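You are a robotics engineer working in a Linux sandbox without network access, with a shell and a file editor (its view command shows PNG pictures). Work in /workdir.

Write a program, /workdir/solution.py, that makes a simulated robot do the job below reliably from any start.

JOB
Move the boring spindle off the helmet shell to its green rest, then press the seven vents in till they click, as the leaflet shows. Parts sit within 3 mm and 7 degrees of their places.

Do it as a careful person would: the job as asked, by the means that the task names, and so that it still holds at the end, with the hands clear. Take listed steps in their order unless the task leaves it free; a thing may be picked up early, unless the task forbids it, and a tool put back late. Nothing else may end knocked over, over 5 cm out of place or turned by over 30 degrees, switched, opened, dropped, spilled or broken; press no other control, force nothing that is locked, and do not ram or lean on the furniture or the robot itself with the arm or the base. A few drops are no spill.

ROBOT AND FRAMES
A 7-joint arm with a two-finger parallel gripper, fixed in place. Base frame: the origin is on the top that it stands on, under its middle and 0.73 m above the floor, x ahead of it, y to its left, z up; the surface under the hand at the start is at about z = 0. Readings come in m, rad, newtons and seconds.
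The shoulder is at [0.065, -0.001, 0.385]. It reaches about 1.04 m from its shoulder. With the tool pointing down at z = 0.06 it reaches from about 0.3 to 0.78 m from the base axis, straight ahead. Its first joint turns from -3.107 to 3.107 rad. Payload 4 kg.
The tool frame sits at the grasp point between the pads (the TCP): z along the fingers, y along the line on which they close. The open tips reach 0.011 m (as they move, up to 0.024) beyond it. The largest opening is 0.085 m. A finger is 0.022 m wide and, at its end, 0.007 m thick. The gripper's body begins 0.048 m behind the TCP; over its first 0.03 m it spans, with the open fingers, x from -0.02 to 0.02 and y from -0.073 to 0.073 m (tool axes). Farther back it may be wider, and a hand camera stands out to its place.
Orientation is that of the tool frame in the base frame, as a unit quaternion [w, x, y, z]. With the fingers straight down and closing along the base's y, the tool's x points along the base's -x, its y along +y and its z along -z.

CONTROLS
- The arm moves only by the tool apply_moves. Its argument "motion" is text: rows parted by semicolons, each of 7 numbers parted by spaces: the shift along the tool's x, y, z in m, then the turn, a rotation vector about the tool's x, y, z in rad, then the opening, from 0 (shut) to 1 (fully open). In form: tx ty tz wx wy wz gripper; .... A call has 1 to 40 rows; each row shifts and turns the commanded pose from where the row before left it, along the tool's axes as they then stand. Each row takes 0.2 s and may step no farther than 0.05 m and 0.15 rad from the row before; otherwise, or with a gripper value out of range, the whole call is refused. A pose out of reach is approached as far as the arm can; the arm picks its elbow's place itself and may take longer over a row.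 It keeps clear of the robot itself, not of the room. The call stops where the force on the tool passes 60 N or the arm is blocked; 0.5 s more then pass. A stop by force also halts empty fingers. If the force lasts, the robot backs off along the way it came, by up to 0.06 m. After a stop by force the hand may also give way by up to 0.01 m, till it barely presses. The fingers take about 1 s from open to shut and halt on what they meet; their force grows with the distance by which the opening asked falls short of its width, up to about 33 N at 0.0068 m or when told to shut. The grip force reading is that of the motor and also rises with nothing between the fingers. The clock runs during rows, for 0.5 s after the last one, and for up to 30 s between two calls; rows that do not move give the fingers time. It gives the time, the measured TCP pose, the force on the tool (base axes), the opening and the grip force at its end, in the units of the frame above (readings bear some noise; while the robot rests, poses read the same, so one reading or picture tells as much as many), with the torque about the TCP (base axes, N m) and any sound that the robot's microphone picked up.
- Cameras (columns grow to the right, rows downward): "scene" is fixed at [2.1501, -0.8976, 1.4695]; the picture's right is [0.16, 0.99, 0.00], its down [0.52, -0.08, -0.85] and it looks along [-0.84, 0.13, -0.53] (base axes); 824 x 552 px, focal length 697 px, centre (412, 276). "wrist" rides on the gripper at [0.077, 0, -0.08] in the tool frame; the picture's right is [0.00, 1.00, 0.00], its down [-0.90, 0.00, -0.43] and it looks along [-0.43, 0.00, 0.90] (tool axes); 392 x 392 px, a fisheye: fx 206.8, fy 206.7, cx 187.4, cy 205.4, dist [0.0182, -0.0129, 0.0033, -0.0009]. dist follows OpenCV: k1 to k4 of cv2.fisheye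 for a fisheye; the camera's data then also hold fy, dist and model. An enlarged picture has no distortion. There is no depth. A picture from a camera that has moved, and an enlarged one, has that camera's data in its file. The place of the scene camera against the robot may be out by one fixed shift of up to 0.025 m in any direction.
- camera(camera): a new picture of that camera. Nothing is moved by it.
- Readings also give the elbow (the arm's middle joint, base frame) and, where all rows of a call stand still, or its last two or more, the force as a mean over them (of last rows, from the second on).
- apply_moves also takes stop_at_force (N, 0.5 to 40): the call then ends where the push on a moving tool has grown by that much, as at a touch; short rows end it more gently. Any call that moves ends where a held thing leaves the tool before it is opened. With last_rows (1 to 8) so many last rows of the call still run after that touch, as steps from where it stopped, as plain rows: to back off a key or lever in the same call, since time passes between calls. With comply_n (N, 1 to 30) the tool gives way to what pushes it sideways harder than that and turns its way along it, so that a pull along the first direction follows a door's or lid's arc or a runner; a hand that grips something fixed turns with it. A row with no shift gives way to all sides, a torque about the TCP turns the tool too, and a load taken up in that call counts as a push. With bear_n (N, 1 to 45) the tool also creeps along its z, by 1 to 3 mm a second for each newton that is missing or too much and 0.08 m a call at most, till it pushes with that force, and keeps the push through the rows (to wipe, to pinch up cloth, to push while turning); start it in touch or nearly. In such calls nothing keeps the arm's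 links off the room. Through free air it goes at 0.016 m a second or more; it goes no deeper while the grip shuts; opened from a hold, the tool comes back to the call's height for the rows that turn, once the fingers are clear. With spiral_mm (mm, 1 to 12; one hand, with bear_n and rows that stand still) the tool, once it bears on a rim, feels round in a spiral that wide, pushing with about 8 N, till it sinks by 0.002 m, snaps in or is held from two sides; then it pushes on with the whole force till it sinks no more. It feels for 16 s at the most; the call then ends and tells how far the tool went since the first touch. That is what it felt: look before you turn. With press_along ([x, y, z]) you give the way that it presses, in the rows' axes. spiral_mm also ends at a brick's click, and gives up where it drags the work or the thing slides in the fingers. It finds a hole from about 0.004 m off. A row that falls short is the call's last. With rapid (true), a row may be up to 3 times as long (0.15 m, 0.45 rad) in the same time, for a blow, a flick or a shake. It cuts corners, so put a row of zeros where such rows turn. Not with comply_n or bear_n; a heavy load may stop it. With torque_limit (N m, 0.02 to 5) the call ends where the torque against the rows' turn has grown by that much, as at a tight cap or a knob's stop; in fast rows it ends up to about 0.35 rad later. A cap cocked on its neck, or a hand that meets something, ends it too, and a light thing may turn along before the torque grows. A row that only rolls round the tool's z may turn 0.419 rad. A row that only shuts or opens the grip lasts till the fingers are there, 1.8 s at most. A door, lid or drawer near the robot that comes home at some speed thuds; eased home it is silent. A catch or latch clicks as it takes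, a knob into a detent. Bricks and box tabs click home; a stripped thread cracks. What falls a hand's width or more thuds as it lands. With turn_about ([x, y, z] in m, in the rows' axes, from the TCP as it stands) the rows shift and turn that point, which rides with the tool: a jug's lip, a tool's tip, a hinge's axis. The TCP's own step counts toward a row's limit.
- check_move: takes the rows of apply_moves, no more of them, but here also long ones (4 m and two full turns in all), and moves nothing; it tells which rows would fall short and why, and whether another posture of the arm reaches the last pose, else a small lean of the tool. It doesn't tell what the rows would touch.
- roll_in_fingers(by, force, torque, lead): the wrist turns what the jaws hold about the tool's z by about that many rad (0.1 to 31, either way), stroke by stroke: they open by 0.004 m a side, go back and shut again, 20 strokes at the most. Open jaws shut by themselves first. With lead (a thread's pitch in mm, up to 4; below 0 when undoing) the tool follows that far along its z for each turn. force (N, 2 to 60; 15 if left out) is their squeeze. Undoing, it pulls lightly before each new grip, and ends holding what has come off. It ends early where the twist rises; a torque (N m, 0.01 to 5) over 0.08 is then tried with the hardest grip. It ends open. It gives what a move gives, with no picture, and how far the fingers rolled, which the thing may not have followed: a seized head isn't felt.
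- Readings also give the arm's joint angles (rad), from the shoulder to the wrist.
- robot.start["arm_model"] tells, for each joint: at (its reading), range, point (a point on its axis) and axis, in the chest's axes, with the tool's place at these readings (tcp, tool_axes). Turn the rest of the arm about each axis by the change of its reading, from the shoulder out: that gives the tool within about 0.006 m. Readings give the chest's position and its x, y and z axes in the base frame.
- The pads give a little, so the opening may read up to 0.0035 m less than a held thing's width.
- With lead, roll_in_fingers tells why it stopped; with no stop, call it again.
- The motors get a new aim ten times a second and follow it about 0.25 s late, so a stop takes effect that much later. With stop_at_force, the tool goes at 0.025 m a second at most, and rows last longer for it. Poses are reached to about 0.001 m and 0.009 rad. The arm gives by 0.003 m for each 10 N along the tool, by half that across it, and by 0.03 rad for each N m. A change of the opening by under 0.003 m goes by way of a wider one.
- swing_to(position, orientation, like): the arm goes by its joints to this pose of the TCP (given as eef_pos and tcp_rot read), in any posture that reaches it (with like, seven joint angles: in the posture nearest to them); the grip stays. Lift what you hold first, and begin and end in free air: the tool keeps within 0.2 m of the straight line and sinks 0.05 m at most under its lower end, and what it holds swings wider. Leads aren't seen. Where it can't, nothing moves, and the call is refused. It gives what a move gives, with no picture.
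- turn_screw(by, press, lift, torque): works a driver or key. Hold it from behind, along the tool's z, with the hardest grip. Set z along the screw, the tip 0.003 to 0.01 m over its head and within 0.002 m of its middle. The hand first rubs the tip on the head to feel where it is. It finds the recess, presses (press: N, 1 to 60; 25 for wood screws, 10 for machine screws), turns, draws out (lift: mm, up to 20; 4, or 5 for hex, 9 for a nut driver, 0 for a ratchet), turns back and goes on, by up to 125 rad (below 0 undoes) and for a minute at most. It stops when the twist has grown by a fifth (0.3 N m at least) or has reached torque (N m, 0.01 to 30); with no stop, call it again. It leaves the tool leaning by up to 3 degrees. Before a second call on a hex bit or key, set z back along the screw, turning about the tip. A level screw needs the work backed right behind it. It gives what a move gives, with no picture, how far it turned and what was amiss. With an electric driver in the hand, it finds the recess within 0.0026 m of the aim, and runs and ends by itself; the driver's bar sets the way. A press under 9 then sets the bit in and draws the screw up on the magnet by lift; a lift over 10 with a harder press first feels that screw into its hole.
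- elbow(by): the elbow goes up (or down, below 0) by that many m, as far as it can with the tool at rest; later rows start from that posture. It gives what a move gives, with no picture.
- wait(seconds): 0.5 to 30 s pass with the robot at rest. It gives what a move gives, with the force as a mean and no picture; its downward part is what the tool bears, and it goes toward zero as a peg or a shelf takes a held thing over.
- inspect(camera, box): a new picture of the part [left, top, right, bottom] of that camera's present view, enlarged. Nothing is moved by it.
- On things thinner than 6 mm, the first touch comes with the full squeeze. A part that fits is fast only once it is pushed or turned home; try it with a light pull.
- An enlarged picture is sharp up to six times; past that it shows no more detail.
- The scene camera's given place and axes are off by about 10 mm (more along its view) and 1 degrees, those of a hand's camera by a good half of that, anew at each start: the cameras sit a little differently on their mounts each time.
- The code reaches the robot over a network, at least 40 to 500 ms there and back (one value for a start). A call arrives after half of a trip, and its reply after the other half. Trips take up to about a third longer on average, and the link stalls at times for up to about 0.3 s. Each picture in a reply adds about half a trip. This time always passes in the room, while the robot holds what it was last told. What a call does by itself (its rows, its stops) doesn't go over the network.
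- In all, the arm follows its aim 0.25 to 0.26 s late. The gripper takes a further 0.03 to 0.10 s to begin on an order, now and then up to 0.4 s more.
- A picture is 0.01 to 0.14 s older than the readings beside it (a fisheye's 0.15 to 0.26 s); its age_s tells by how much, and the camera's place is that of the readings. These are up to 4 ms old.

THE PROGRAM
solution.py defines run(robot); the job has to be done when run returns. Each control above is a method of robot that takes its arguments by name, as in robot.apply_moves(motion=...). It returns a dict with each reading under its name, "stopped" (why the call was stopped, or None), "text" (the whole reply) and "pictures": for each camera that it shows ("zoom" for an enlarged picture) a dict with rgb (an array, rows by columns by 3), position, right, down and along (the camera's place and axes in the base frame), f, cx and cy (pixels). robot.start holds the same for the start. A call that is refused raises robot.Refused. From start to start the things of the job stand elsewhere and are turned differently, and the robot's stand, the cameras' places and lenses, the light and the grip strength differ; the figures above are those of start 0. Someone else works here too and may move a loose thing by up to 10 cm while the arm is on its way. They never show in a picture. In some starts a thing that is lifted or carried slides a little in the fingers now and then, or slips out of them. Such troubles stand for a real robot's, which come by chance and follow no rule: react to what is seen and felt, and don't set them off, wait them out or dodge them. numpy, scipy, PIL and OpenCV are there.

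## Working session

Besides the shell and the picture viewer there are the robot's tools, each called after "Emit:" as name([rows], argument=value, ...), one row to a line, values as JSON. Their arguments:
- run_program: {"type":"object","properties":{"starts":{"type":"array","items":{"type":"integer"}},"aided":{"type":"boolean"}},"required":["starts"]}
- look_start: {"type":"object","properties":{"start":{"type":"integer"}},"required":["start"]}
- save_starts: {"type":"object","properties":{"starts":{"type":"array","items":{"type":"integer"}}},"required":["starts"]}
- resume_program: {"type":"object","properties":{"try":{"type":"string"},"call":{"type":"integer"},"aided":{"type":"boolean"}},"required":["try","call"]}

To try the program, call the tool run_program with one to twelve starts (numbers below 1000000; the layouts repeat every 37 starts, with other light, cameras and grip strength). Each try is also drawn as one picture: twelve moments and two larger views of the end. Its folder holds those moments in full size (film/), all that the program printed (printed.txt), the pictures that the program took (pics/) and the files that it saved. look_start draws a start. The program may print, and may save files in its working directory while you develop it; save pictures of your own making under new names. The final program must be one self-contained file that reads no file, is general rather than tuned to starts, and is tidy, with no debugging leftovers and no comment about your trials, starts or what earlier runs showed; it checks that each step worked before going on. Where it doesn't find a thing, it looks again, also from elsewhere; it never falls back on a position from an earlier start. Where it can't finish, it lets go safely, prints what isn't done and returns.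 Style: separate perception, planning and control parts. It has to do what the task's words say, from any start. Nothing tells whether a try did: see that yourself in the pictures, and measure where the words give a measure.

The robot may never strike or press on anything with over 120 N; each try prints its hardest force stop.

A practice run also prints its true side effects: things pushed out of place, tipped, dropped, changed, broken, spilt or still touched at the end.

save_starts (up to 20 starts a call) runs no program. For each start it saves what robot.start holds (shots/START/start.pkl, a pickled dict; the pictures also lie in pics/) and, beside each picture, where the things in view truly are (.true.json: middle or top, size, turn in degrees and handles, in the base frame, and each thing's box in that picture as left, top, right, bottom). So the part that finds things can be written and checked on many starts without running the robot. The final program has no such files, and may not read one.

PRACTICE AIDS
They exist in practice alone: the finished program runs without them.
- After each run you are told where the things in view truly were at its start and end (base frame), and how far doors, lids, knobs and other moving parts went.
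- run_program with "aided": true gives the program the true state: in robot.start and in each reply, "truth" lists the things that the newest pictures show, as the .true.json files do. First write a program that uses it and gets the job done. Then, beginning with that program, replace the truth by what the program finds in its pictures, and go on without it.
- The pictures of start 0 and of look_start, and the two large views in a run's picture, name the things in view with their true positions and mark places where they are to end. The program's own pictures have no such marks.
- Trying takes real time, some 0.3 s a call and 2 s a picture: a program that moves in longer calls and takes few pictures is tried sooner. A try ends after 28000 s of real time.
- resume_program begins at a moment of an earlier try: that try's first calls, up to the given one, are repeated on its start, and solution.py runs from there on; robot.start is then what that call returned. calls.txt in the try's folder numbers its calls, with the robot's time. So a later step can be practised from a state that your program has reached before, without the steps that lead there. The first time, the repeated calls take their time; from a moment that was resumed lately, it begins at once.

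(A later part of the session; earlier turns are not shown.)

```bash
cd /workdir; cat src/00_head.py src/20_plan.py
```

```text
"""Vented helmet shell: park the boring spindle on its rest, then press the seven vents in.

Sections: geometry, drawings, perception, planning, control, the job.
Lengths are in m and angles in rad; coordinates are the base frame's unless named otherwise.
"""
from copy import copy
from dataclasses import dataclass, replace
from itertools import islice, product

import cv2
import numpy as np
from scipy.ndimage import binary_fill_holes, map_coordinates, maximum_filter
from scipy.optimize import least_squares
from scipy.sparse import csr_matrix
from scipy.sparse.csgraph import dijkstra
from scipy.spatial.transform import Rotation

# ======================================================================================
# Geometry
# ======================================================================================

EX, EY, UP = np.eye(3)


def dot(a, b):
    return np.einsum("...i,...i->...", a, b)


def norm(v):
    return np.sqrt(dot(v, v))


def unit(v):
    v = np.asarray(v, float)
    return v / np.maximum(norm(v), 1e-12)[..., None]


def angle(a, b):
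    return np.arccos(np.clip(dot(unit(a), unit(b)), -1, 1))


def wrap(angles):
    return (angles + np.pi) % (2 * np.pi) - np.pi


def turn(vectors):
    """Rotation matrices of rotation vectors."""
    vectors = np.asarray(vectors, float)
    return Rotation.from_rotvec(vectors.reshape(-1, 3)).as_matrix().reshape(*vectors.shape, 3)


def turn_about(axis, angles):
    return turn(np.multiply.outer(angles, axis))


def turn_onto(a, b):
    """The least rotation that takes direction a onto direction b."""
    axis = np.cross(a, b)
    return turn((unit(axis) if norm(axis) > 1e-9 else across(a)[0]) * angle(a, b))


def across(axis):
    """Two unit vectors square to the axis and to each other; the first one is level."""
    first = unit(np.cross(UP, axis)) if norm(axis[:2]) > 1e-6 else EY
    return first, np.cross(axis, first)


def axes_along(axis):
    return np.c_[(*across(axis), axis)]


def circle(count):
    return np.linspace(0, 2 * np.pi, count, endpoint=False)


def spokes(axis, count):
    a, b = across(axis)
    return np.outer(np.cos(circle(count)), a) + np.outer(np.sin(circle(count)), b)


def directions(count):
    """Directions all round, pi / count apart."""
    rings = [np.sin(tilt) * spokes(UP, int(2 * count * np.sin(tilt))) + np.cos(tilt) * UP
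             for tilt in np.linspace(0, np.pi, count + 1)[1:-1]]
    return np.concatenate([[UP, -UP]] + rings)


def grid(*axes):
    return np.stack(np.meshgrid(*axes, indexing="ij"), -1).reshape(-1, len(axes))


def steps(low, high, step):
    return np.arange(low, high + step / 2, step)


@dataclass(eq=False)
class Frame:
    """A place and three axes (the columns of R)."""
    p: np.ndarray
    R: np.ndarray

    def out(self, local):
        return self.p + np.asarray(local) @ self.R.T

    def local(self, points):
        return (points - self.p) @ self.R

    def shifted(self, by):
        return Frame(self.p + by, self.R)

    def backed(self, distance):
        return self.shifted(-distance * self.R[:, 2])

    def within(self, frame):
        return replace(self, p=frame.local(self.p), R=frame.R.T @ self.R)

    def out_of(self, frame):
        return replace(self, p=frame.out(self.p), R=frame.R @ self.R)


def level_frame(x, y, yaw):
    return Frame(np.array([x, y, 0.0]), turn(UP * yaw))


@dataclass(eq=False)
class Part:
    """A round thing. For a vent: the middle of its head, and its axis from stem to head."""
    centre: np.ndarray
    axis: np.ndarray
    colour: str = ""
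    score: float = 0.0

    def within(self, frame):
        return replace(self, centre=frame.local(self.centre), axis=self.axis @ frame.R)

    def out_of(self, frame):
        return replace(self, centre=frame.out(self.centre), axis=frame.R @ self.axis)

    def shifted(self, by):
        return replace(self, centre=self.centre + by)


# ======================================================================================
# Drawings
# ======================================================================================

# A vent's outline as (radius, height over the middle of its head), from stem to top.
VENT_PROFILE = np.array([(0.0064, -0.0155), (0.0078, -0.0141), (0.0078, -0.0065),
                         (0.012, -0.0065), (0.012, 0.0043), (0.0102, 0.0065)])
VENT_COLOURS = ("white", "yellow", "blue", "red")
VENT_TARGET_RINGS = (0.00233, 0.00424, 0.0055)
HEAD_RADIUS, HEAD_HALF, STEM_RADIUS, STEM_LENGTH = 0.012, 0.0065, 0.0078, 0.009


def vent_height(axis):
    """How high the middle of a vent's head stands over its lowest point."""
    return np.max(VENT_PROFILE @ [norm(axis[:2]), -axis[2]])


# The jig's frame lies under the crown hole, with x towards the rest and y towards the leaflet.
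# The collars are listed in the leaflet's order, each with the colour of its vent.
COLLARS = [Part(np.array(centre), unit(axis), colour) for colour, centre, axis in (
    ("white", (0.0, 0.0, 0.181), (0, 0, 1)),
    ("yellow", (-0.0547, -0.0315, 0.1667), (-0.42, -0.35, 1)),
    ("yellow", (-0.0525, 0.0296, 0.1670), (-0.42, 0.35, 1)),
    ("blue", (-0.0005, -0.0491, 0.1669), (0, -0.68, 1)),
    ("blue", (-0.0002, 0.0518, 0.1666), (0, 0.64, 1)),
    ("red", (0.0484, -0.0283, 0.1671), (0.44, -0.39, 1)),
    ("red", (0.0537, 0.0303, 0.1673), (0.46, 0.32, 1)))]
COLLAR_RADIUS = 0.0134
RACKS = [grid([-0.2278], steps(-0.1093, 0.1007, 0.07), [0.022]),
         grid([0.2923], steps(-0.1046, 0.0354, 0.07), [0.022])]
RACK_HOLE_RADIUS = 0.0083
REST_TOP, REST_RADIUS, REST_DEPTH = np.array([0.1919, 0.0853, 0.146]), 0.024, 0.024
# The rest's cup and its leg, as upright cylinders (x, y, radius, from z, to z).
REST_POSTS = [(*REST_TOP[:2], REST_RADIUS, REST_TOP[2] - REST_DEPTH, REST_TOP[2]),
              (*REST_TOP[:2], 0.014, 0, REST_TOP[2])]
# The shell: a flat brim, an upright wall with these radii all round, and a dome on that.
SHELL_RADII = np.array([127, 129, 120, 111, 107, 112, 123, 132,
                        134, 138, 128, 115, 106, 104, 105, 114]) / 1000
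BRIM_WIDTH, BRIM_TOP, WALL_TOP, DOME_HEIGHT = 0.015, 0.026, 0.052, 0.128
CLAMPS = np.array([(-0.108, 0.092, 0.026), (0.099, 0.091, 0.026),
                   (-0.110, -0.094, 0.026), (0.088, -0.081, 0.026)])
# Board, jig plate and racks as (x from, x to, y from, y to, top).
SLABS = np.array([(-0.364, 0.396, -0.164, 0.156, 0.010), (-0.163, 0.232, -0.129, 0.131, 0.020),
                  (-0.250, -0.207, -0.132, 0.121, 0.022), (0.271, 0.314, -0.127, 0.056, 0.022)])
TABLE_FRONT, TABLE_END = -0.34, 0.6
# Convex bodies as faces (outward normal, offset): the leaflet on its stand and the two walls.
SURROUNDINGS = [np.array([(1, 0, 0, -0.105), (0, -0.805, 0.593, -0.130), (0, 0, 1, 0.275)]),
                np.array([(1, 0, 0, -0.60)]), np.array([(0, -1, 0, -0.37)])]

# The spindle's outline as (half width, corner radius, height over the foot of its flange): bit,
# pilot, flange, neck and nose are round; collar, body and cap are square.
SPINDLE_PROFILE = np.array([
    (2.8, 2.8, -16), (2.8, 2.8, -9), (7, 7, -9), (7, 7, 0), (16.6, 16.6, 0), (16.6, 16.6, 4.2),
    (11, 11, 4.2), (11, 11, 16.3), (18.5, 18.5, 16.3), (19.3, 19.3, 37), (21.2, 5, 37),
    (22, 5, 42.6), (21.8, 5, 112.9), (21.3, 6, 136.8), (20.3, 5, 138)]) / 1000
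SPINDLE_BIT, SPINDLE_TOP, SPINDLE_WIDTH = 0.016, 0.138, 0.044
SPINDLE_BOX = np.array([(-0.024, -0.024, -SPINDLE_BIT), (0.024, 0.024, SPINDLE_TOP)])
CAP_MIDDLE, SPINDLE_BALANCE = 0.126, 0.075

# The robot: its links, its joint ranges, and the stand as a box and as upright cylinders.
# The first joint's range ends at the stand's mast, as the arm cannot get round to its far side.
SHOULDER, UPPER_ARM, FOREARM, HAND_LENGTH = np.array([0.06, 0, 0.3848]), 0.4208, 0.3143, 0.3095
JOINT_LOW = np.array([-3.05, -2.19, -3.05, 0.04, -3.05, -2.04, -3.05])
JOINT_HIGH = np.array([2.6, 2.19, 3.05, 2.53, 3.05, 2.04, 3.05])
STAND_PLATE = np.array([(-0.10, -0.14, 0.07), (0.11, 0.21, 0.10)])
STAND_POSTS = [(0, 0, 0.11, -0.1, 0.07), (0.06, 0, 0.05, 0.1, 0.44),
               (-0.067, 0.167, 0.045, 0.1, 0.13), (-0.067, 0.167, 0.03, 0.1, 0.9),
               (-0.067, 0.167, 0.08, 0.86, 1.2)]
CAMERA = Frame(np.array([0.077, 0, -0.08]), np.c_[EY, unit([-0.9027, 0, -0.4302]),
                                                  unit([-0.4302, 0, 0.9027])])
TOOL_DOWN = np.diag([-1.0, 1.0, -1.0])
PAD_HALF, PAD_TIP, FULL_OPENING = 0.011, 0.024, 0.085


def hand_balls(opening):
    """The hand in the tool frame, as balls (x, y, z, radius) that include a small margin."""
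    w = opening / 2
    pad = grid([-PAD_HALF, 0, PAD_HALF], [w, w + 0.007], [PAD_TIP], [0.001])
    side = np.r_[pad, grid([-0.0075, 0.0075], [w + 0.0035], [0.016, 0.004], [0.0055]),
                 [(0, w + 0.007, 0.010, 0.009), (0, w + 0.009, -0.006, 0.013),
                  (0, w + 0.017, -0.027, 0.023), (0, 0.045, -0.055, 0.027),
                  (0, 0.043, -0.082, 0.028), (0, 0.015, -0.072, 0.03),
                  (-0.042, 0.012, -0.102, 0.03), (0.055, 0.028, -0.152, 0.034)]]
    middle = grid([0], [0], steps(-0.31, -0.11, 0.04), [0.052])
    return np.r_[side, side * [1, -1, 1, 1], middle, [(0.08, 0, -0.096, 0.036)]]


# ======================================================================================
# Planning
# ======================================================================================


def beyond(gaps):
    """The signed distance from a box-like body, given the gaps beyond its pairs of faces."""
    return np.sqrt(sum(np.maximum(gap, 0) ** 2 for gap in gaps)) + np.minimum(np.max(gaps, 0), 0)


def box_distance(xyz, low, high):
    return beyond([np.maximum(a - v, v - b) for v, a, b in zip(xyz, low, high)])


def post_distance(xyz, x, y, radius, low, high):
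    return beyond([np.hypot(xyz[0] - x, xyz[1] - y) - radius,
                   np.maximum(low - xyz[2], xyz[2] - high)])


def shell_radius(x, y):
    """The radius of the shell's wall towards a place of the jig's frame."""
    return np.interp(np.arctan2(y, x), circle(len(SHELL_RADII)), SHELL_RADII, period=2 * np.pi)


def shell_distance(xyz):
    wall, spread = shell_radius(*xyz[:2]), np.hypot(*xyz[:2])
    out, up = spread / wall, np.maximum(xyz[2] - WALL_TOP, 0) / DOME_HEIGHT
    size = np.hypot(out, up) + 1e-9
    return np.minimum((size - 1) * size / (np.hypot(out / wall, up / DOME_HEIGHT) + 1e-9),
                      beyond([spread - wall - BRIM_WIDTH, xyz[2] - BRIM_TOP]))


class World:
    """The obstacles: the fixtures, the spindle where it stands, loose and seated vents."""

    def __init__(self, jig, spindle=None):
        self.jig, self.spindle = jig, spindle
        self.loose, self.seated = [], []

    def floor(self, points):
        """The height of the table, board, plate or rack under the points."""
        x, y, _ = np.moveaxis(self.jig.local(points), -1, 0)[..., None]
        x0, x1, y0, y1, top = SLABS.T
        return np.max(top * (x > x0) * (x < x1) * (y > y0) * (y < y1), -1)

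    def dome(self, points):
        """The height of the shell under the points; 0 beside it."""
        x, y, _ = np.moveaxis(self.jig.local(points), -1, 0)
        inside = np.maximum(1 - (np.hypot(x, y) / shell_radius(x, y)) ** 2, 0)
        return (inside > 0) * WALL_TOP + DOME_HEIGHT * np.sqrt(inside)

    def hazard(self, points):
        """About how likely a thing that falls from the points is to roll off the table or
        into a corner. From the shell it runs outwards."""
        local = self.jig.local(points)[..., :2]
        runs = np.where(self.dome(points) > 0, 0.36 / (norm(local) + 0.01), 1)
        edge = np.minimum(runs * local[..., 1] - TABLE_FRONT, TABLE_END - runs * local[..., 0])
        fall = np.clip(points[..., 2] - self.floor(points) - 0.016, 0, 0.17)
        return np.exp(-np.maximum(edge, 0) / (0.012 + 0.4 * fall)) + 0.3 * fall

    def distance(self, points, ignore=None):
        """How far the points are from the nearest obstacle other than the one to ignore."""
        base = np.ascontiguousarray(points.reshape(-1, 3).T)
        local = np.ascontiguousarray(self.jig.local(base.T).T)
        found = [base[2], shell_distance(local), box_distance(base, *STAND_PLATE)]
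        found += [post_distance(local, *post) for post in REST_POSTS]
        found += [post_distance(base, *post) for post in STAND_POSTS]
        found += [np.max(faces[:, :3] @ local - faces[:, 3:], 0) for faces in SURROUNDINGS]
        found += [box_distance(local, (x0, y0, -1), (x1, y1, top)) for x0, x1, y0, y1, top in SLABS]
        found += [norm(local.T - clamp) - 0.016 for clamp in CLAMPS]
        found += [norm(base.T - vent.centre) - 0.015 for vent in self.loose + self.seated
                  if vent is not ignore]
        if self.spindle is not None and self.spindle is not ignore:
            found.append(box_distance(self.spindle.local(base.T).T, *SPINDLE_BOX))
        return np.min(found, 0).reshape(points.shape[:-1])

    def settled(self, vent, eye):
        """The vent moved along the line of sight into a rack's hole or onto the surface under
        it, unless it clearly stands higher or lower than that."""
        ray = vent.centre - eye
        gap = vent.centre[2] - vent_height(vent.axis) - self.floor(vent.centre)
        sunk = vent.shifted(-ray * (gap + STEM_LENGTH) / ray[2])
        holes = self.jig.out(np.concatenate(RACKS))
        if vent.axis[2] > 0.95 and norm((holes - sunk.centre)[:, :2]).min() < 0.004 and gap < 0.002:
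            return sunk
        return vent.shifted(-ray * gap / ray[2]) if abs(gap) < 0.03 * norm(ray) else vent

    def beside_shell(self, points):
        return (shell_distance(self.jig.local(points).T) < 0.018) & (self.dome(points) == 0)

    def in_sight(self, eye, points):
        share = np.linspace(0.035 / norm(eye - points), 1, 18).T[..., None]
        return self.distance(points[:, None] + share * (eye - points)[:, None]).min(1) > 0.011

    def cells(self, xs, ys):
        """Places on the jig frame's grid where the head of a loose vent could be."""
        points = self.jig.out(grid(xs, ys, [0]))
        dome = self.dome(points)
        points[:, 2] = np.maximum(self.floor(points), dome) + 0.014
        level = (dome == 0) | (dome > 0.155)
        return points[level & (World(self.jig, self.spindle).distance(points) > 0.002)]


def world_at_first(jig):
    return World(jig, Spindle(jig.out(COLLARS[0].centre), jig.R, score=1))


def stands_on(spindle, place):
    """Whether the spindle stands upright with its flange down on that place."""
    miss = spindle.centre - place - SPINDLE_BALANCE * UP
    return norm(miss[:2]) < 0.006 and abs(miss[2]) < 0.004 and angle(spindle.R[:, 2], UP) < 0.11


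def clear_of_hand(tool, opening, points):
    """Whether the hand's camera has the points in its view and not behind the fingers."""
    rays = unit(tool.local(points) - CAMERA.p)
    balls = hand_balls(opening)
    balls = balls[balls[:, 2] > -0.06]
    offsets = balls[:, :3] - CAMERA.p
    hidden = angle(rays[:, None], offsets) < np.arcsin(balls[:, 3] / norm(offsets)) + 0.05
< truncated lines 350-648 >
...ts += 0.3 * (3 - np.einsum("nij,ij->n", poses.R, tool_at(now).R))
    return stations(world, now, poses, costs, (SPINDLE_BIT + 0.03) * UP, ignore=world.spindle)


def resting_costs(world, rest):
    """The spindle's holds, each made dearer by how awkward it is to stand it on its rest so."""
    holds = []
    for held, cost in spindle_holds():
        found = rest_stations(world, None, held, rest)
        holds.append((held, cost + (found[min(2, len(found) - 1)].cost if found else 15)))
    return holds


def spindle_stations(world, now, spindle, holds, failed=()):
    """Ways to pick the spindle up, cheapest first; those like the failed poses come late."""
    faces = Frame(spindle.p, spindle.R @ turn_about(UP, circle(4)))
    tools = [tool_holding(held, faces) for held, _ in holds]
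    poses = Frame(np.concatenate([tool.p for tool in tools]),
                  np.concatenate([tool.R for tool in tools]))
    costs = np.repeat([cost for _, cost in holds], 4) + 50 * norm((poses.p - spindle.centre)[:, :2])
    costs += 2 * np.abs(poses.R[:, 2, 1]) + repeats(poses, failed)
    found, backs = [], -0.07 * poses.R[..., 2]
    for opening, extra in ((FULL_OPENING, 0), (0.058, 1)):
        found += stations(world, now, poses, costs + extra, backs, opening, spindle)
    return cheapest_first(found)


def repeats(poses, failed):
    """An extra cost for poses that are like the failed ones."""
    return 3 * sum((np.einsum("nij,ij->n", poses.R, old.R) > 2.85) & (norm(poses.p - old.p) < 0.02)
                   for old in failed)


def free_spots(world, now, size, room, count):
    """Level places of that half size with that much room round them and their costs, best first."""
    spots = world.jig.out(grid(steps(-0.4, 0.45, 0.025), steps(-0.26, 0.24, 0.025), [0]))
    spots[:, 2] = world.floor(spots)
    level = np.all(world.floor(spots[:, None] + size * spokes(UP, 12)) == spots[:, 2:], 1)
    spots = spots[level & (world.distance(spots + 0.06 * UP) > 0.05)]
    for vent in world.loose:
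        spots = spots[norm(spots - vent.centre) > room]
    unhandy = 8 * np.abs(norm((spots - SHOULDER)[:, :2]) - 0.46) + 8 * norm(spots - tool_at(now).p)
    headroom = np.minimum(world.distance(spots + 0.15 * UP), 0.13)
    unhandy += 10 * world.hazard(spots + 0.06 * UP) - 8 * headroom
    chosen = []
    for k in np.argsort(unhandy):
        apart = 0.05 + 0.005 * len(chosen)
        if len(chosen) < count and all(norm(spots[k] - spot) > apart for spot, _ in chosen):
            chosen.append((spots[k], unhandy[k]))
    return chosen


def lay_down_stations(world, now, held, holds):
    """Ways to lay the held spindle down, or stand it on its cap, for a new grip."""
    lying = turn(EY * np.pi / 2) @ turn_about(UP, circle(4))
    targets, costs = [], []
    for spot, unhandy in free_spots(world, now, 0.06, 0.11, 6):
        for R in turn_about(UP, circle(8)) @ world.jig.R:
            targets += [Spindle(spot + UP * SPINDLE_WIDTH / 2 - SPINDLE_BALANCE * face[:, 2], face)
                        for face in R @ lying]
            targets.append(Spindle(spot + UP * SPINDLE_TOP, R @ TOOL_DOWN))
            costs += [unhandy + 3 * abs(R[:, 0] @ world.jig.R[:, 1])] * 4 + [unhandy + 5]
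    if not targets:
        return
    poses = tool_holding(held, Frame(*map(np.array, zip(*((t.p, t.R) for t in targets)))))
    found = stations(world, now, poses, np.array(costs), 0.06 * UP, 0.062, margin=-0.002)
    dear = []
    for station in found:
        next_grips = spindle_stations(world, station.posture, targets[station.index], holds)
        if next_grips and next_grips[0].cost < 14:
            yield station
        else:
            dear.append(station)
    yield from dear


# Openings for going round a vent and for letting one go; how far over its seat a vent is lined up.
WIDE, NARROW, RELEASED, HOVER = 0.042, 0.031, 0.036, 0.045
PAD_CORNERS = grid([-PAD_HALF, PAD_HALF], [0], [PAD_TIP])
FINGERS_ALONG = np.array([0, 0, 1.0])
LEANS = np.linspace(-0.72, 0.72, 13)
# What a grip costs after which the vent can only be stood up, laid on its side, or moved.
STAND_UP, TOPPLE, SHIFT = 3, 8, 18


def fingertip_lead(centres, direction):
    """How far the fingertips reach past a vent's head middle along a direction (tool frame)."""
    return np.max([dot(corner - centres, direction) for corner in PAD_CORNERS], 0)


def insertable(held):
    """Whether a vent that is held so (tool frame) can be pressed home."""
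    return (angle(-held.axis, FINGERS_ALONG) < 0.8 and abs(held.axis[1]) < 0.3
            and fingertip_lead(held.centre, -held.axis) < HEAD_HALF + 0.001)


def grasps(world, vent, opening, seating):
    """Tool poses that pinch the vent, and their costs. The cheapest hold it ready for its
    hole (`seating` is the cost of that by LEANS); dearer ones let it be stood up, laid on its
    side or just moved, for a new grip."""
    closings = np.r_[spokes(vent.axis, 24), [vent.axis, -vent.axis]]
    closings = closings[np.abs(closings[:, 2]) < 0.3]
    steepest = unit(closings * closings[:, 2:] - UP)
    R = np.stack([np.cross(closings, steepest), closings, steepest], -1)
    R = (R[:, None] @ turn_about(EY, np.radians(steps(-60, 60, 5)))).reshape(-1, 3, 3)
    axes, downs = vent.axis @ R, -R[:, 2]
    lean = np.arctan2(axes[:, 0], -axes[:, 2])
    endwise = np.abs(axes[:, 1]) > 0.5
    centres = grid(steps(-0.009, 0.009, 0.001), [0], steps(0.014, 0.027, 0.0005))
    line = centres[:, None] + axes[:, None, None] * np.linspace(-HEAD_HALF, 0.0043, 12)[:, None]
    inside = np.minimum(PAD_HALF - np.abs(line[..., 0]), PAD_TIP - line[..., 2])
    hold = np.clip(inside / 0.001, 0, 1).mean(-1) + 20 * np.clip(inside, 0, 0.005).mean(-1)
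    hold -= 3 * np.abs(centres[:, 0])
    pads = grid([-0.012, 0.012], np.outer([-0.5, 0.5], [opening, opening + 0.018]).ravel(), [0.005])
    floors = world.floor(vent.centre + pads @ np.swapaxes(R, 1, 2)).max(1)
    hold[fingertip_lead(centres, downs[:, None]) > vent.centre[2] - floors[:, None] - 0.0022] = 0
    sides = unit(FINGERS_ALONG - axes * axes[:, 2:])
    stand_up = STAND_UP if vent.axis[2] < 0.9 else SHIFT
    topple = TOPPLE if vent.axis[2] < -0.5 else SHIFT
    purposes = ((-axes, HEAD_HALF - 0.0012, np.interp(lean, LEANS, seating, 99, 99) + lean ** 2),
                (-axes, 0.013, stand_up + np.abs(lean)),
                (sides, 0.0095, topple + sides[:, 0] ** 2 + endwise),
                (axes, 0.004, SHIFT + axes[:, 0] ** 2))
    places, turns, costs = [], [], []
    for direction, lead, cost in purposes:
        merit = hold * (fingertip_lead(centres, direction[:, None]) < lead)
        use = (direction[:, 0] < 0.66) & (direction[:, 2] > 0.55) & (merit.max(1) > 0.45)
        use &= cost < SHIFT + 2
        middle = vent.centre - np.outer(endwise * STEM_LENGTH / 2, vent.axis)
        places.append((middle - np.einsum("nij,nj->ni", R, centres[merit.argmax(1)]))[use])
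        turns.append(R[use])
        costs.append((cost + 3 * (1 - merit.max(1)) + 2 * np.abs(R[:, 2, 1]))[use])
    return Frame(np.concatenate(places), np.concatenate(turns)), np.concatenate(costs)


def pinches(vent, opening):
    """Tool poses that just catch the vent between the pads, to get it out of a corner, and
    their costs."""
    yaw, lean, roll, x, z = grid(circle(24), steps(-1.05, 1.05, 0.35), [-0.4, 0, 0.4],
                                 [-0.006, 0, 0.006], [0.016, 0.02, 0.023, 0.0255]).T
    R = turn_about(UP, yaw) @ turn_about(EY, lean) @ turn_about(EX, roll) @ TOOL_DOWN
    along = R[..., 1] @ vent.axis
    skew = np.sqrt(np.maximum(1 - along ** 2, 0))
    ahead, behind = (np.max(VENT_PROFILE @ [skew, side * along], 0) for side in (1, -1))
    places = vent.centre - np.einsum("nij,nj->ni", R, np.c_[x, (behind - ahead) / 2, z])
    costs = SHIFT + 4 + 4e4 * (z - 0.016) ** 2 + 150 * np.abs(x)
    costs += np.abs(lean) + 3 * np.abs(roll) + 4 * skew * np.abs(along)
    fits = ahead + behind < opening - 0.004
    return Frame(places[fits], R[fits]), costs[fits]


def grasp_stations(world, now, vent, seating, failed=(), anyhow=False):
    """Ways to pick the vent up, cheapest first; those like the failed poses come late."""
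    found = []

    def add(poses, costs, opening):
        costs = costs + 0.7 * (opening == NARROW) + repeats(poses, failed)
        backs = -0.055 * poses.R[..., 2]
        found[:] = cheapest_first(found + stations(world, now, poses, costs, backs, opening, vent))

    for opening in (WIDE, NARROW):
        if not found or found[0].cost > 2.5:
            add(*grasps(world, vent, opening, seating), opening)
    for opening in (WIDE, NARROW):
        if anyhow and (not found or found[0].cost > SHIFT + 7):
            add(*pinches(vent, opening), opening)
    return found


def nudge_stations(world, now, vent, seating, failed):
    """Strokes of the shut fingers up to the vent's place that push it towards a good grip."""
    def prospect(way):
        grips = grasp_stations(without, now, vent.shifted(0.035 * way), seating, anyhow=True)
        return 0.2 * min([40] + [grip.cost for grip in grips])

    without = copy(world)
    without.loose = [other for other in world.loose if other is not vent]
    tip, ways = np.r_[vent.centre[:2], world.floor(vent.centre) + 0.014], spokes(UP, 12)
    ways = ways[without.distance(tip + 0.015 * ways) > 0.007]
    yaw, lean, roll = grid(circle(36), steps(0.1, 1.2, 0.1), circle(24)).T
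    R = turn_about(UP, yaw) @ turn_about(EY, lean) @ TOOL_DOWN @ turn_about(UP, roll)
    fitting = stations(without, now, Frame(tip - PAD_TIP * R[..., 2], R), lean, opening=0.0)
    R = np.repeat(R[[station.index for station in fitting]], len(ways), 0)
    poses = Frame(tip - PAD_TIP * R[..., 2], R)
    costs = np.tile([prospect(way) for way in ways], len(fitting)) + repeats(poses, failed)
    backs = 0.008 * UP - 0.028 * np.tile(ways, (len(fitting), 1))
    return stations(without, now, poses, costs, backs, 0.0)


def tool_for(held, target, like):
    """The tool pose that brings the held vent to the target with the least turn from `like`."""
    R = turn_onto(like @ held.axis, target.axis) @ like
    return Frame(target.centre - R @ held.centre, R)


def placings(held, target):
    """Tool poses all round the target's axis that bring the held vent there."""
    R = turn_about(target.axis, circle(24)) @ turn_onto(held.axis, target.axis)
    return Frame(target.centre - R @ held.centre, R)


def seat_stations(world, now, held, seat):
    poses = placings(held, seat)
    return stations(world, now, poses, 0.5 * angle(poses.R[..., 2], -UP), 0.035 * seat.axis,
                    RELEASED, margin=-0.0015)


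def sheltered_stations(world, now, held, seat):
    """Ways to bring the held vent over its seat, each from an entry near by from which it
    would not roll off the table."""
    hovers = [station.pose.shifted(HOVER * seat.axis)
              for station in seat_stations(world, now, held, seat)[:5]]
    over = seat.centre + HOVER * seat.axis
    entries = np.r_[[over], world.jig.out(grid(steps(-0.12, 0.12, 0.04), [0, 0.04], [0.235]))]
    hazards = world.hazard(np.linspace(entries, over, 6))
    costs = 60 * (hazards[0] + 2 * norm(entries - over) * hazards.mean(0))
    found = []
    for rank, hover in enumerate(hovers):
        poses = Frame(np.tile(hover.p, (len(entries), 1)), np.tile(hover.R, (len(entries), 1, 1)))
        found += stations(world, now, poses, costs + 0.5 * rank, entries - over, RELEASED,
                          margin=0.004)[:2]
    return cheapest_first(found)


def seating_costs(world, seat):
    """How awkward it is to press a vent home that leans in the fingers by each of LEANS."""
    costs = []
    for lean in LEANS:
        axis = np.array([np.sin(lean), 0, -np.cos(lean)])
        at_corner = PAD_CORNERS[int(lean < 0)] + axis * 0.005
        centre = at_corner if abs(lean) > 0.3 else FINGERS_ALONG * 0.021
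        found = seat_stations(world, None, Part(centre, axis), seat)
        costs.append(found[min(2, len(found) - 1)].cost + (len(found) < 3) if found else 99)
    return np.array(costs) - min(min(costs), 20)


def set_down_stations(world, now, held, target):
    """Ways to bring the held vent down to the target, or as near as the fingers let it."""
    ring = placings(held, target)
    usable = (ring.R[:, 2, 2] < -0.45) & (np.abs(ring.R[:, 2, 1]) < 0.3)
    p, R = ring.p[usable], ring.R[usable]
    roll = np.abs(R[:, 2, 1])
    lead = fingertip_lead(held.centre, -R[:, 2]) + 0.025 * roll
    drops = np.maximum(lead - vent_height(target.axis), 0)
    return stations(world, now, Frame(p + np.outer(drops + 0.001, UP), R),
                    3 * roll + 2e5 * drops ** 2, 0.025 * UP, RELEASED, margin=-0.001)


def put_down_stations(world, now, held, seating):
    """Stations that stand or lay the held vent in a free place from which it can be gripped
    anew, best first. Upright is better than on its side, and that better than upside down."""
    attitudes = [([UP], 5), (sorted(spokes(UP, 8), key=lambda axis: abs(axis[0])), 8), ([-UP], 13)]
    if 0.25 < abs(held.axis[1]) < 0.96:
        attitudes = [(turn_about(UP, circle(8)) @ TOOL_DOWN @ held.axis, 13)]
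    spots, found, good = free_spots(world, now, 0.028, 0.07, 14), [], 0
    for axes, wanted in attitudes:
        for (spot, unhandy), axis in product(spots, axes):
            target = Part(spot + UP * vent_height(axis), world.jig.R @ axis)
            ways = set_down_stations(world, now, held, target)[:2]
            if ways:
                next_grips = grasp_stations(world, ways[0].posture, target, seating)
                prospect, rolls_to_edge = next_grips[0].cost if next_grips else 99, abs(axis[0])
                found += [replace(way, cost=way.cost + unhandy + rolls_to_edge + 2 * prospect)
                          for way in ways]
                good += prospect < wanted and ways[0].cost < 6
            if good == 2:
                yield from cheapest_first(found)
                found, good = [], 0
        if good:
            yield from cheapest_first(found)
            found, good = [], 0
    yield from cheapest_first(found)


def search_stations(world, now, cells, weights, visited):
    """Vantages over the table, by how much weight of the cells they show from above."""
    eyes = world.jig.out(grid(steps(-0.45, 0.45, 0.1), steps(-0.34, 0.16, 0.1), [0.3, 0.43]))
    unvisited = np.all([norm(eyes - eye) > 0.03 for eye in visited], 0)
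    eyes = eyes[unvisited & (world.distance(eyes) > 0.08)]
    cells, weights = cells[::1 + len(cells) // 300], weights[::1 + len(cells) // 300]
    gains = np.zeros(len(eyes))
    for k, eye in enumerate(eyes):
        under = angle(eye - cells, UP) < 0.55
        if under.any():
            gains[k] = weights[under] @ world.in_sight(eye, cells[under])
    useful = gains > 0
    if not useful.any():
        return []
    return vantages(world, now, eyes[useful], circle(8), -2 * np.log(gains[useful, None]))
```

```bash
cd /workdir; sed -n 115,425p src/20_plan.py
```

```text
    """Whether the hand's camera has the points in its view and not behind the fingers."""
    rays = unit(tool.local(points) - CAMERA.p)
    balls = hand_balls(opening)
    balls = balls[balls[:, 2] > -0.06]
    offsets = balls[:, :3] - CAMERA.p
    hidden = angle(rays[:, None], offsets) < np.arcsin(balls[:, 3] / norm(offsets)) + 0.05
    return ~hidden.any(1) & (angle(rays, CAMERA.R[:, 2]) < 0.85)


def arm_chain(q):
    """The elbow, the wrist and the forearm's axes at the joint angles q."""
    upper = turn_about(UP, q[..., 0]) @ turn_about(EY, q[..., 1])
    fore = upper @ turn_about(-UP, q[..., 2]) @ turn_about(EY, q[..., 3])
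    elbow = SHOULDER + UPPER_ARM * upper[..., 2]
    return elbow, elbow + FOREARM * fore[..., 2], fore


def tool_at(q):
    _, wrist, fore = arm_chain(q)
    bent = fore @ turn_about(-UP, q[..., 4]) @ turn_about(EY, q[..., 5])
    R = bent @ turn_about(UP, np.pi - q[..., 6])
    return Frame(wrist + HAND_LENGTH * R[..., 2], R)


def postures(tool, twist):
    """The joint angles for tool poses, given the third joint's angle and with the sixth bent
    forward; and how far they are from the ends of their ranges (below 0: out of reach)."""
    reach = tool.p - HAND_LENGTH * tool.R[..., 2] - SHOULDER
    cosine = (dot(reach, reach) - UPPER_ARM ** 2 - FOREARM ** 2) / (2 * UPPER_ARM * FOREARM)
    bend = np.arccos(np.clip(cosine, -1, 1))
    ahead, aside = FOREARM * np.sin(bend) * np.cos(twist), -FOREARM * np.sin(bend) * np.sin(twist)
    onward = UPPER_ARM + FOREARM * np.cos(bend)
    level = dot(reach[..., :2], reach[..., :2]) - aside ** 2
    out = np.sqrt(np.maximum(level, 0))
    q = np.zeros((*out.shape, 7))
    q[..., 0] = np.arctan2(reach[..., 1], reach[..., 0]) - np.arctan2(aside, out)
    q[..., 1] = np.arctan2(out, reach[..., 2]) - np.arctan2(ahead, onward)
    q[..., 2], q[..., 3] = twist, bend
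    rest = np.swapaxes(arm_chain(q)[2], -1, -2) @ tool.R
    q[..., 4] = -np.arctan2(rest[..., 1, 2], rest[..., 0, 2])
    q[..., 5] = np.arccos(np.clip(rest[..., 2, 2], -1, 1))
    q[..., 6] = np.pi - np.arctan2(rest[..., 2, 1], -rest[..., 2, 0])
    q = wrap(q)
    room = np.minimum(q - JOINT_LOW, JOINT_HIGH - q).min(-1)
    return q, np.min([room, q[..., 3] - 0.2, q[..., 5] - 0.2, 4 * (out - 0.08)], 0)


def posture_at(tool, reading):
    """The joint angles, near those read, at which the arm's model has the tool at that pose."""
    def misses(q):
        model = tool_at(q)
        return np.r_[model.p - tool.p, 0.2 * (model.R - tool.R).ravel(), 0.01 * (q - reading)]

    return least_squares(misses, reading).x


def hand_points(tool, balls):
    return tool.p[..., None, :] + balls[:, :3] @ np.swapaxes(tool.R, -1, -2)


def arm_clearance(world, q):
    """The least gap between the arm's links and the world, or the upper arm and the hand."""
    elbow, wrist, _ = arm_chain(q)
    links = [SHOULDER + t * (elbow - SHOULDER) for t in (0.5, 0.62, 0.75, 0.87)]
    links += [elbow + t * (wrist - elbow) for t in np.linspace(0, 0.85, 6)]
    links = np.stack(links, -2)
    hand = hand_points(tool_at(q), np.array([(0, 0, 0), (0, 0, -0.1), (0.06, 0, -0.12)]))
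    own = norm(hand[..., None, :] - links[..., None, :4, :]).min((-1, -2)) - 0.13
    radii = [0.06] * 4 + [0.08] + [0.06] * 5
    return np.minimum((world.distance(links) - radii).min(-1), own)


def clearance(world, q, balls):
    """The least gap round the arm and the balls; small balls, as at the fingers, need less."""
    hand = world.distance(hand_points(tool_at(q), balls)) - balls[:, 3]
    hand *= np.where(balls[:, 3] < 0.02, 1.6, 1)
    return np.minimum(hand.min(-1), arm_clearance(world, q))


def travel_time(a, b):
    return np.abs(a - b).max(-1) / 0.34


def fingertips(tool):
    return tool.p + PAD_TIP * tool.R[..., 2]


def high_postures(start, goal, chance):
    """Postures over either end of a way, and scattered over its middle."""
    found = []
    for q in (start, goal):
        tool = tool_at(q)
        shifts = np.r_[np.outer([0.02, 0.05, 0.1, 0.17, 0.25, 0.35], UP),
                       np.outer([-0.05, -0.12], tool.R[:, 2]),
                       chance.normal([0, 0, 0.15], 0.1, (25, 3))]
        found.append(postures(tool.shifted(shifts), q[2])[0])
    scatter = chance.normal([0, -0.3, 0, -0.1, 0, 0, 0], 0.35, (200, 7))
    scatter *= np.linspace(0.3, 2, 200)[:, None]
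    return np.concatenate(found + [start + chance.random((200, 1)) * (goal - start) + scatter])


def low_postures(world, start, goal, chance):
    """Postures with the fingertips a little over the table, or beside and over the shell."""
    low = world.jig.out(grid(steps(-0.42, 0.42, 0.03), steps(-0.26, 0.23, 0.03), [0]))
    low[:, 2] = world.floor(low[:, None] + 0.03 * spokes(UP, 6)).max(1) + 0.046
    high = world.jig.out(chance.uniform([-0.35, -0.2, 0.06], [0.35, 0.2, 0.33], (400, 3)))
    between = start + chance.random((len(low) + len(high), 1)) * (goal - start)
    R = tool_at(between).R
    found, room = postures(Frame(np.r_[low, high] - PAD_TIP * R[..., 2], R), between[:, 2])
    return found[room > 0.05]


def cheapest_way(nodes, pairs, costs, passable):
    """The cheapest passable way from the first node to the last over the pairs; may be empty."""
    graph = csr_matrix((costs, pairs), (len(nodes), len(nodes)))
    graph, passed = graph.maximum(graph.T), set()
    for _ in range(300):
        lengths, onward = dijkstra(graph, indices=len(nodes) - 1, return_predecessors=True)
        if lengths[0] == np.inf:
            break
        way = [0]
        while way[-1] != len(nodes) - 1:
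            way.append(onward[way[-1]])
        for a, b in zip(way, way[1:]):
            if (a, b) not in passed and not passable(nodes[a], nodes[b]):
                graph[a, b] = graph[b, a] = np.inf
                break
            passed.add((a, b))
        else:
            return nodes[way]
    return nodes[:0]


def plan_route(world, start, goal, balls, loaded, chance):
    """Postures that lead the hand's balls from start to goal with room to spare, if any do.
    A load is carried low, and away from the table's edge."""
    ends = np.array([start, goal])
    end_room = clearance(world, ends, balls)
    end_room = np.minimum(0.7 * end_room, end_room) - 0.002

    def free(q):
        wanted = end_room + 0.06 * np.abs(q[:, None] - ends).max(-1)
        return clearance(world, q, balls) > np.minimum(wanted.min(1), 0.035)

    def passable(a, b):
        return free(np.linspace(a, b, 3 + int(np.abs(a - b).max() / 0.035))).all()

    def costs(a, b, stop):
        way = np.linspace(a, b, 9)[1::2]
        hazard = world.hazard(fingertips(tool_at(way))).mean(0) if loaded else 0
        return (travel_time(a, b) + stop + 0.5 * norm(a - b)) * (1 + 30 * hazard)

    if not loaded and passable(start, goal):
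        return [start, goal]
    for neighbours in (10, 20):
        nodes = high_postures(start, goal, chance)
        if loaded:
            nodes = np.r_[nodes, low_postures(world, start, goal, chance)]
        usable = np.all((nodes > JOINT_LOW + 0.05) & (nodes < JOINT_HIGH - 0.05), 1) & free(nodes)
        nodes = np.r_[[start], nodes[usable & (nodes[:, 3] > 0.25) & (nodes[:, 5] > 0.15)], [goal]]
        places = np.c_[fingertips(tool_at(nodes)), 0.07 * nodes]
        near = np.argsort(norm(places[:, None] - places), 1)[:, 1:neighbours + 1]
        a, b = np.repeat(np.arange(len(nodes)), near.shape[1]), near.ravel()
        nodes = cheapest_way(nodes, (a, b), costs(nodes[a], nodes[b], 0), passable)
        if len(nodes):
            a, b = np.triu_indices(len(nodes), 1)
            return list(cheapest_way(nodes, (a, b), costs(nodes[a], nodes[b], 0.9), passable))
    return []


@dataclass
class Station:
    """A tool pose to work at, the pose from which it is approached in a straight line, and
    the arm's posture there."""
    pose: Frame
    entry: Frame
    posture: np.ndarray
    opening: float
    cost: float
    index: int


TWISTS = steps(-1.5, 1.5, 0.5)


def cheapest_first(found):
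    return sorted(found, key=lambda station: station.cost)


def varied(options):
    """The stations in their order, but each more unlike the earlier ones than the last was."""
    given = []
    for station in options:
        if all(np.abs(station.posture - q).max() > 0.06 * (len(given) - 1) for q in given):
            given.append(station.posture)
            yield station


def shortfall(room, wanted):
    """From 0 to 1: how much of the wanted room is missing."""
    return np.clip(1 - room / wanted, 0, 1)


def stations(world, now, poses, costs, backs=0.0, opening=FULL_OPENING, ignore=None, margin=0.0):
    """Those of the poses that the hand and arm can take, cheapest first. `backs` are the
    shifts from the poses to their entries; `now` is the arm's posture."""
    if not len(costs):
        return []
    backs = np.broadcast_to(backs, poses.p.shape)
    balls = hand_balls(opening)
    points = hand_points(poses, balls)
    gaps = [world.distance(points + t * backs[:, None], ignore) for t in (0, 0.2, 0.5, 1)]
    gaps = np.min(gaps, 0) - (balls[:, 3] + margin)
    fingers, body = gaps[:, balls[:, 3] < 0.02].min(1), gaps[:, balls[:, 3] >= 0.02].min(1)
    costs = costs + 0.5 * shortfall(fingers, 0.003) + 2 * shortfall(body, 0.025) ** 2
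    keep = np.flatnonzero((fingers > 0) & (body > 0.002))
    if not len(keep):
        return []
    tools = Frame(poses.p[keep, None], poses.R[keep, None])
    (inner, inner_room), (outer, outer_room) = (
        postures(tools.shifted(t * backs[keep, None]), TWISTS) for t in (0, 1))
    room = np.minimum(inner_room, outer_room)
    total = costs[keep, None] + 0.3 * np.abs(TWISTS) + 2 * shortfall(room, 0.3) ** 2
    if now is not None:
        total += 0.12 * travel_time(now, outer)
    total[(room < 0.06) | (np.abs(inner - outer).max(-1) > 0.9)] = np.inf
    order = np.argsort(total, None)[:min(1500, np.isfinite(total).sum())]
    if not len(order):
        return []
    rows, columns = np.unravel_index(order, total.shape)
    gap = np.minimum(*(arm_clearance(world, q[rows, columns]) for q in (inner, outer)))
    total = total[rows, columns] + 2 * shortfall(gap, 0.04) ** 2
    found = {}
    for k in np.argsort(total):
        index = keep[rows[k]]
        if gap[k] > margin and index not in found and len(found) < 40:
            pose = Frame(poses.p[index], poses.R[index])
            found[index] = Station(pose, pose.shifted(backs[index]), outer[rows[k], columns[k]],
                                   opening, total[k], index)
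    return list(found.values())


def vantages(world, now, eyes, yaws, costs=0.0):
    """Stations with the tool upright and the camera at one of the eyes; costs by eye and yaw."""
    R = np.tile(turn_about(UP, yaws) @ TOOL_DOWN, (len(eyes), 1, 1))
    poses = Frame(np.repeat(eyes, len(yaws), 0) - R @ CAMERA.p, R)
    costs = np.broadcast_to(costs, (len(eyes), len(yaws))).ravel()
    return stations(world, now, poses, costs, margin=0.025)


def vantages_round(world, now, point, height, used):
    """Vantages that look at a point from some height over it, and not from the used eyes."""
    yaws, radius = circle(12), 0.3 * height + 0.07
    eyes = point + height * UP - radius * turn_about(UP, yaws) @ EX
    costs = 3 * wrap(yaws[:, None] - yaws) ** 2
    for eye in used:
        costs += 6 * np.exp(-(norm(eyes - eye) / (1.2 * radius)) ** 2)[:, None]
    hidden = [not World(world.jig).in_sight(eye, point[None] + 0.01 * UP)[0] for eye in eyes]
    return vantages(world, now, eyes, yaws, costs + 3 * np.array(hidden)[:, None])


def spindle_balls(spindle):
    heights, radii = np.array([(-11, 2, 24, 52, 76, 100, 121), (6, 17, 22, 29, 29, 29, 29)]) / 1000
    return np.c_[spindle.out(np.outer(heights, UP)), radii]


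def way_out(world, balls):
    """The shift, upright if that scrapes nothing, that takes the balls well clear of the world."""
    ways = unit(UP + np.r_[[(0, 0, 0)], 0.4 * spokes(UP, 8), spokes(UP, 8)])
    shifts = ways[:, None] * steps(0, 0.3, 0.01)[:, None]
    gaps = (world.distance(shifts[:, :, None] + balls[:, :3]) - balls[:, 3])
    scraping = np.maximum(np.minimum(gaps[:, :1], 0) - gaps, 0).max((1, 2))
    best = np.argmin(scraping + 0.012 * angle(ways, UP))
    return shifts[best, np.argmax(gaps[best].min(1) > 0.014)]


def spindle_holds():
    """Ways for the spindle to sit in the fingers (tool frame) and how poor each is. The table
    gives the fingers' lean in degrees, and in mm the grip's height and how far it stops short."""
    table = [(0, 112, 0, 0), (20, 117, 0, 0.4), (40, 121, 0, 0.8), (135, 55, 6, 1.5)]
    table += [(lean, height, short, 1) for height in (55, 75, 95, 110)
              for lean, short in ((60, 11), (75, 7), (90, 7), (105, 7), (120, 11))]
    table += [(lean, 18, 4, 3) for lean in (150, 165, 180)]
    holds = []
    for lean, height, short, cost in table:
        for side in (-1, 1) if lean % 180 else (1,):
            R = turn(EY * np.radians(side * lean)) @ TOOL_DOWN
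            held, cap_hidden = Spindle((short * UP - height * R[:, 2]) / 1000, R), side * lean > 30
            holds.append((held, cost + 1.5 * cap_hidden))
    return holds


def tool_holding(held, spindle):
    """The tool poses at which a spindle that is held so has the given poses."""
    R = spindle.R @ held.R.T
    return Frame(spindle.p - R @ held.p, R)


def rest_stations(world, now, held, rest):
    """Ways to stand the held spindle on its rest, rather square to the jig and not turned."""
    yaws = circle(24)
    poses = tool_holding(held, Frame(rest, turn_about(UP, yaws) @ world.jig.R))
    costs = np.abs(np.sin(2 * yaws))
    if now is not None:
        costs += 0.3 * (3 - np.einsum("nij,ij->n", poses.R, tool_at(now).R))
    return stations(world, now, poses, costs, (SPINDLE_BIT + 0.03) * UP, ignore=world.spindle)


def resting_costs(world, rest):
    """The spindle's holds, each made dearer by how awkward it is to stand it on its rest so."""
    holds = []
```

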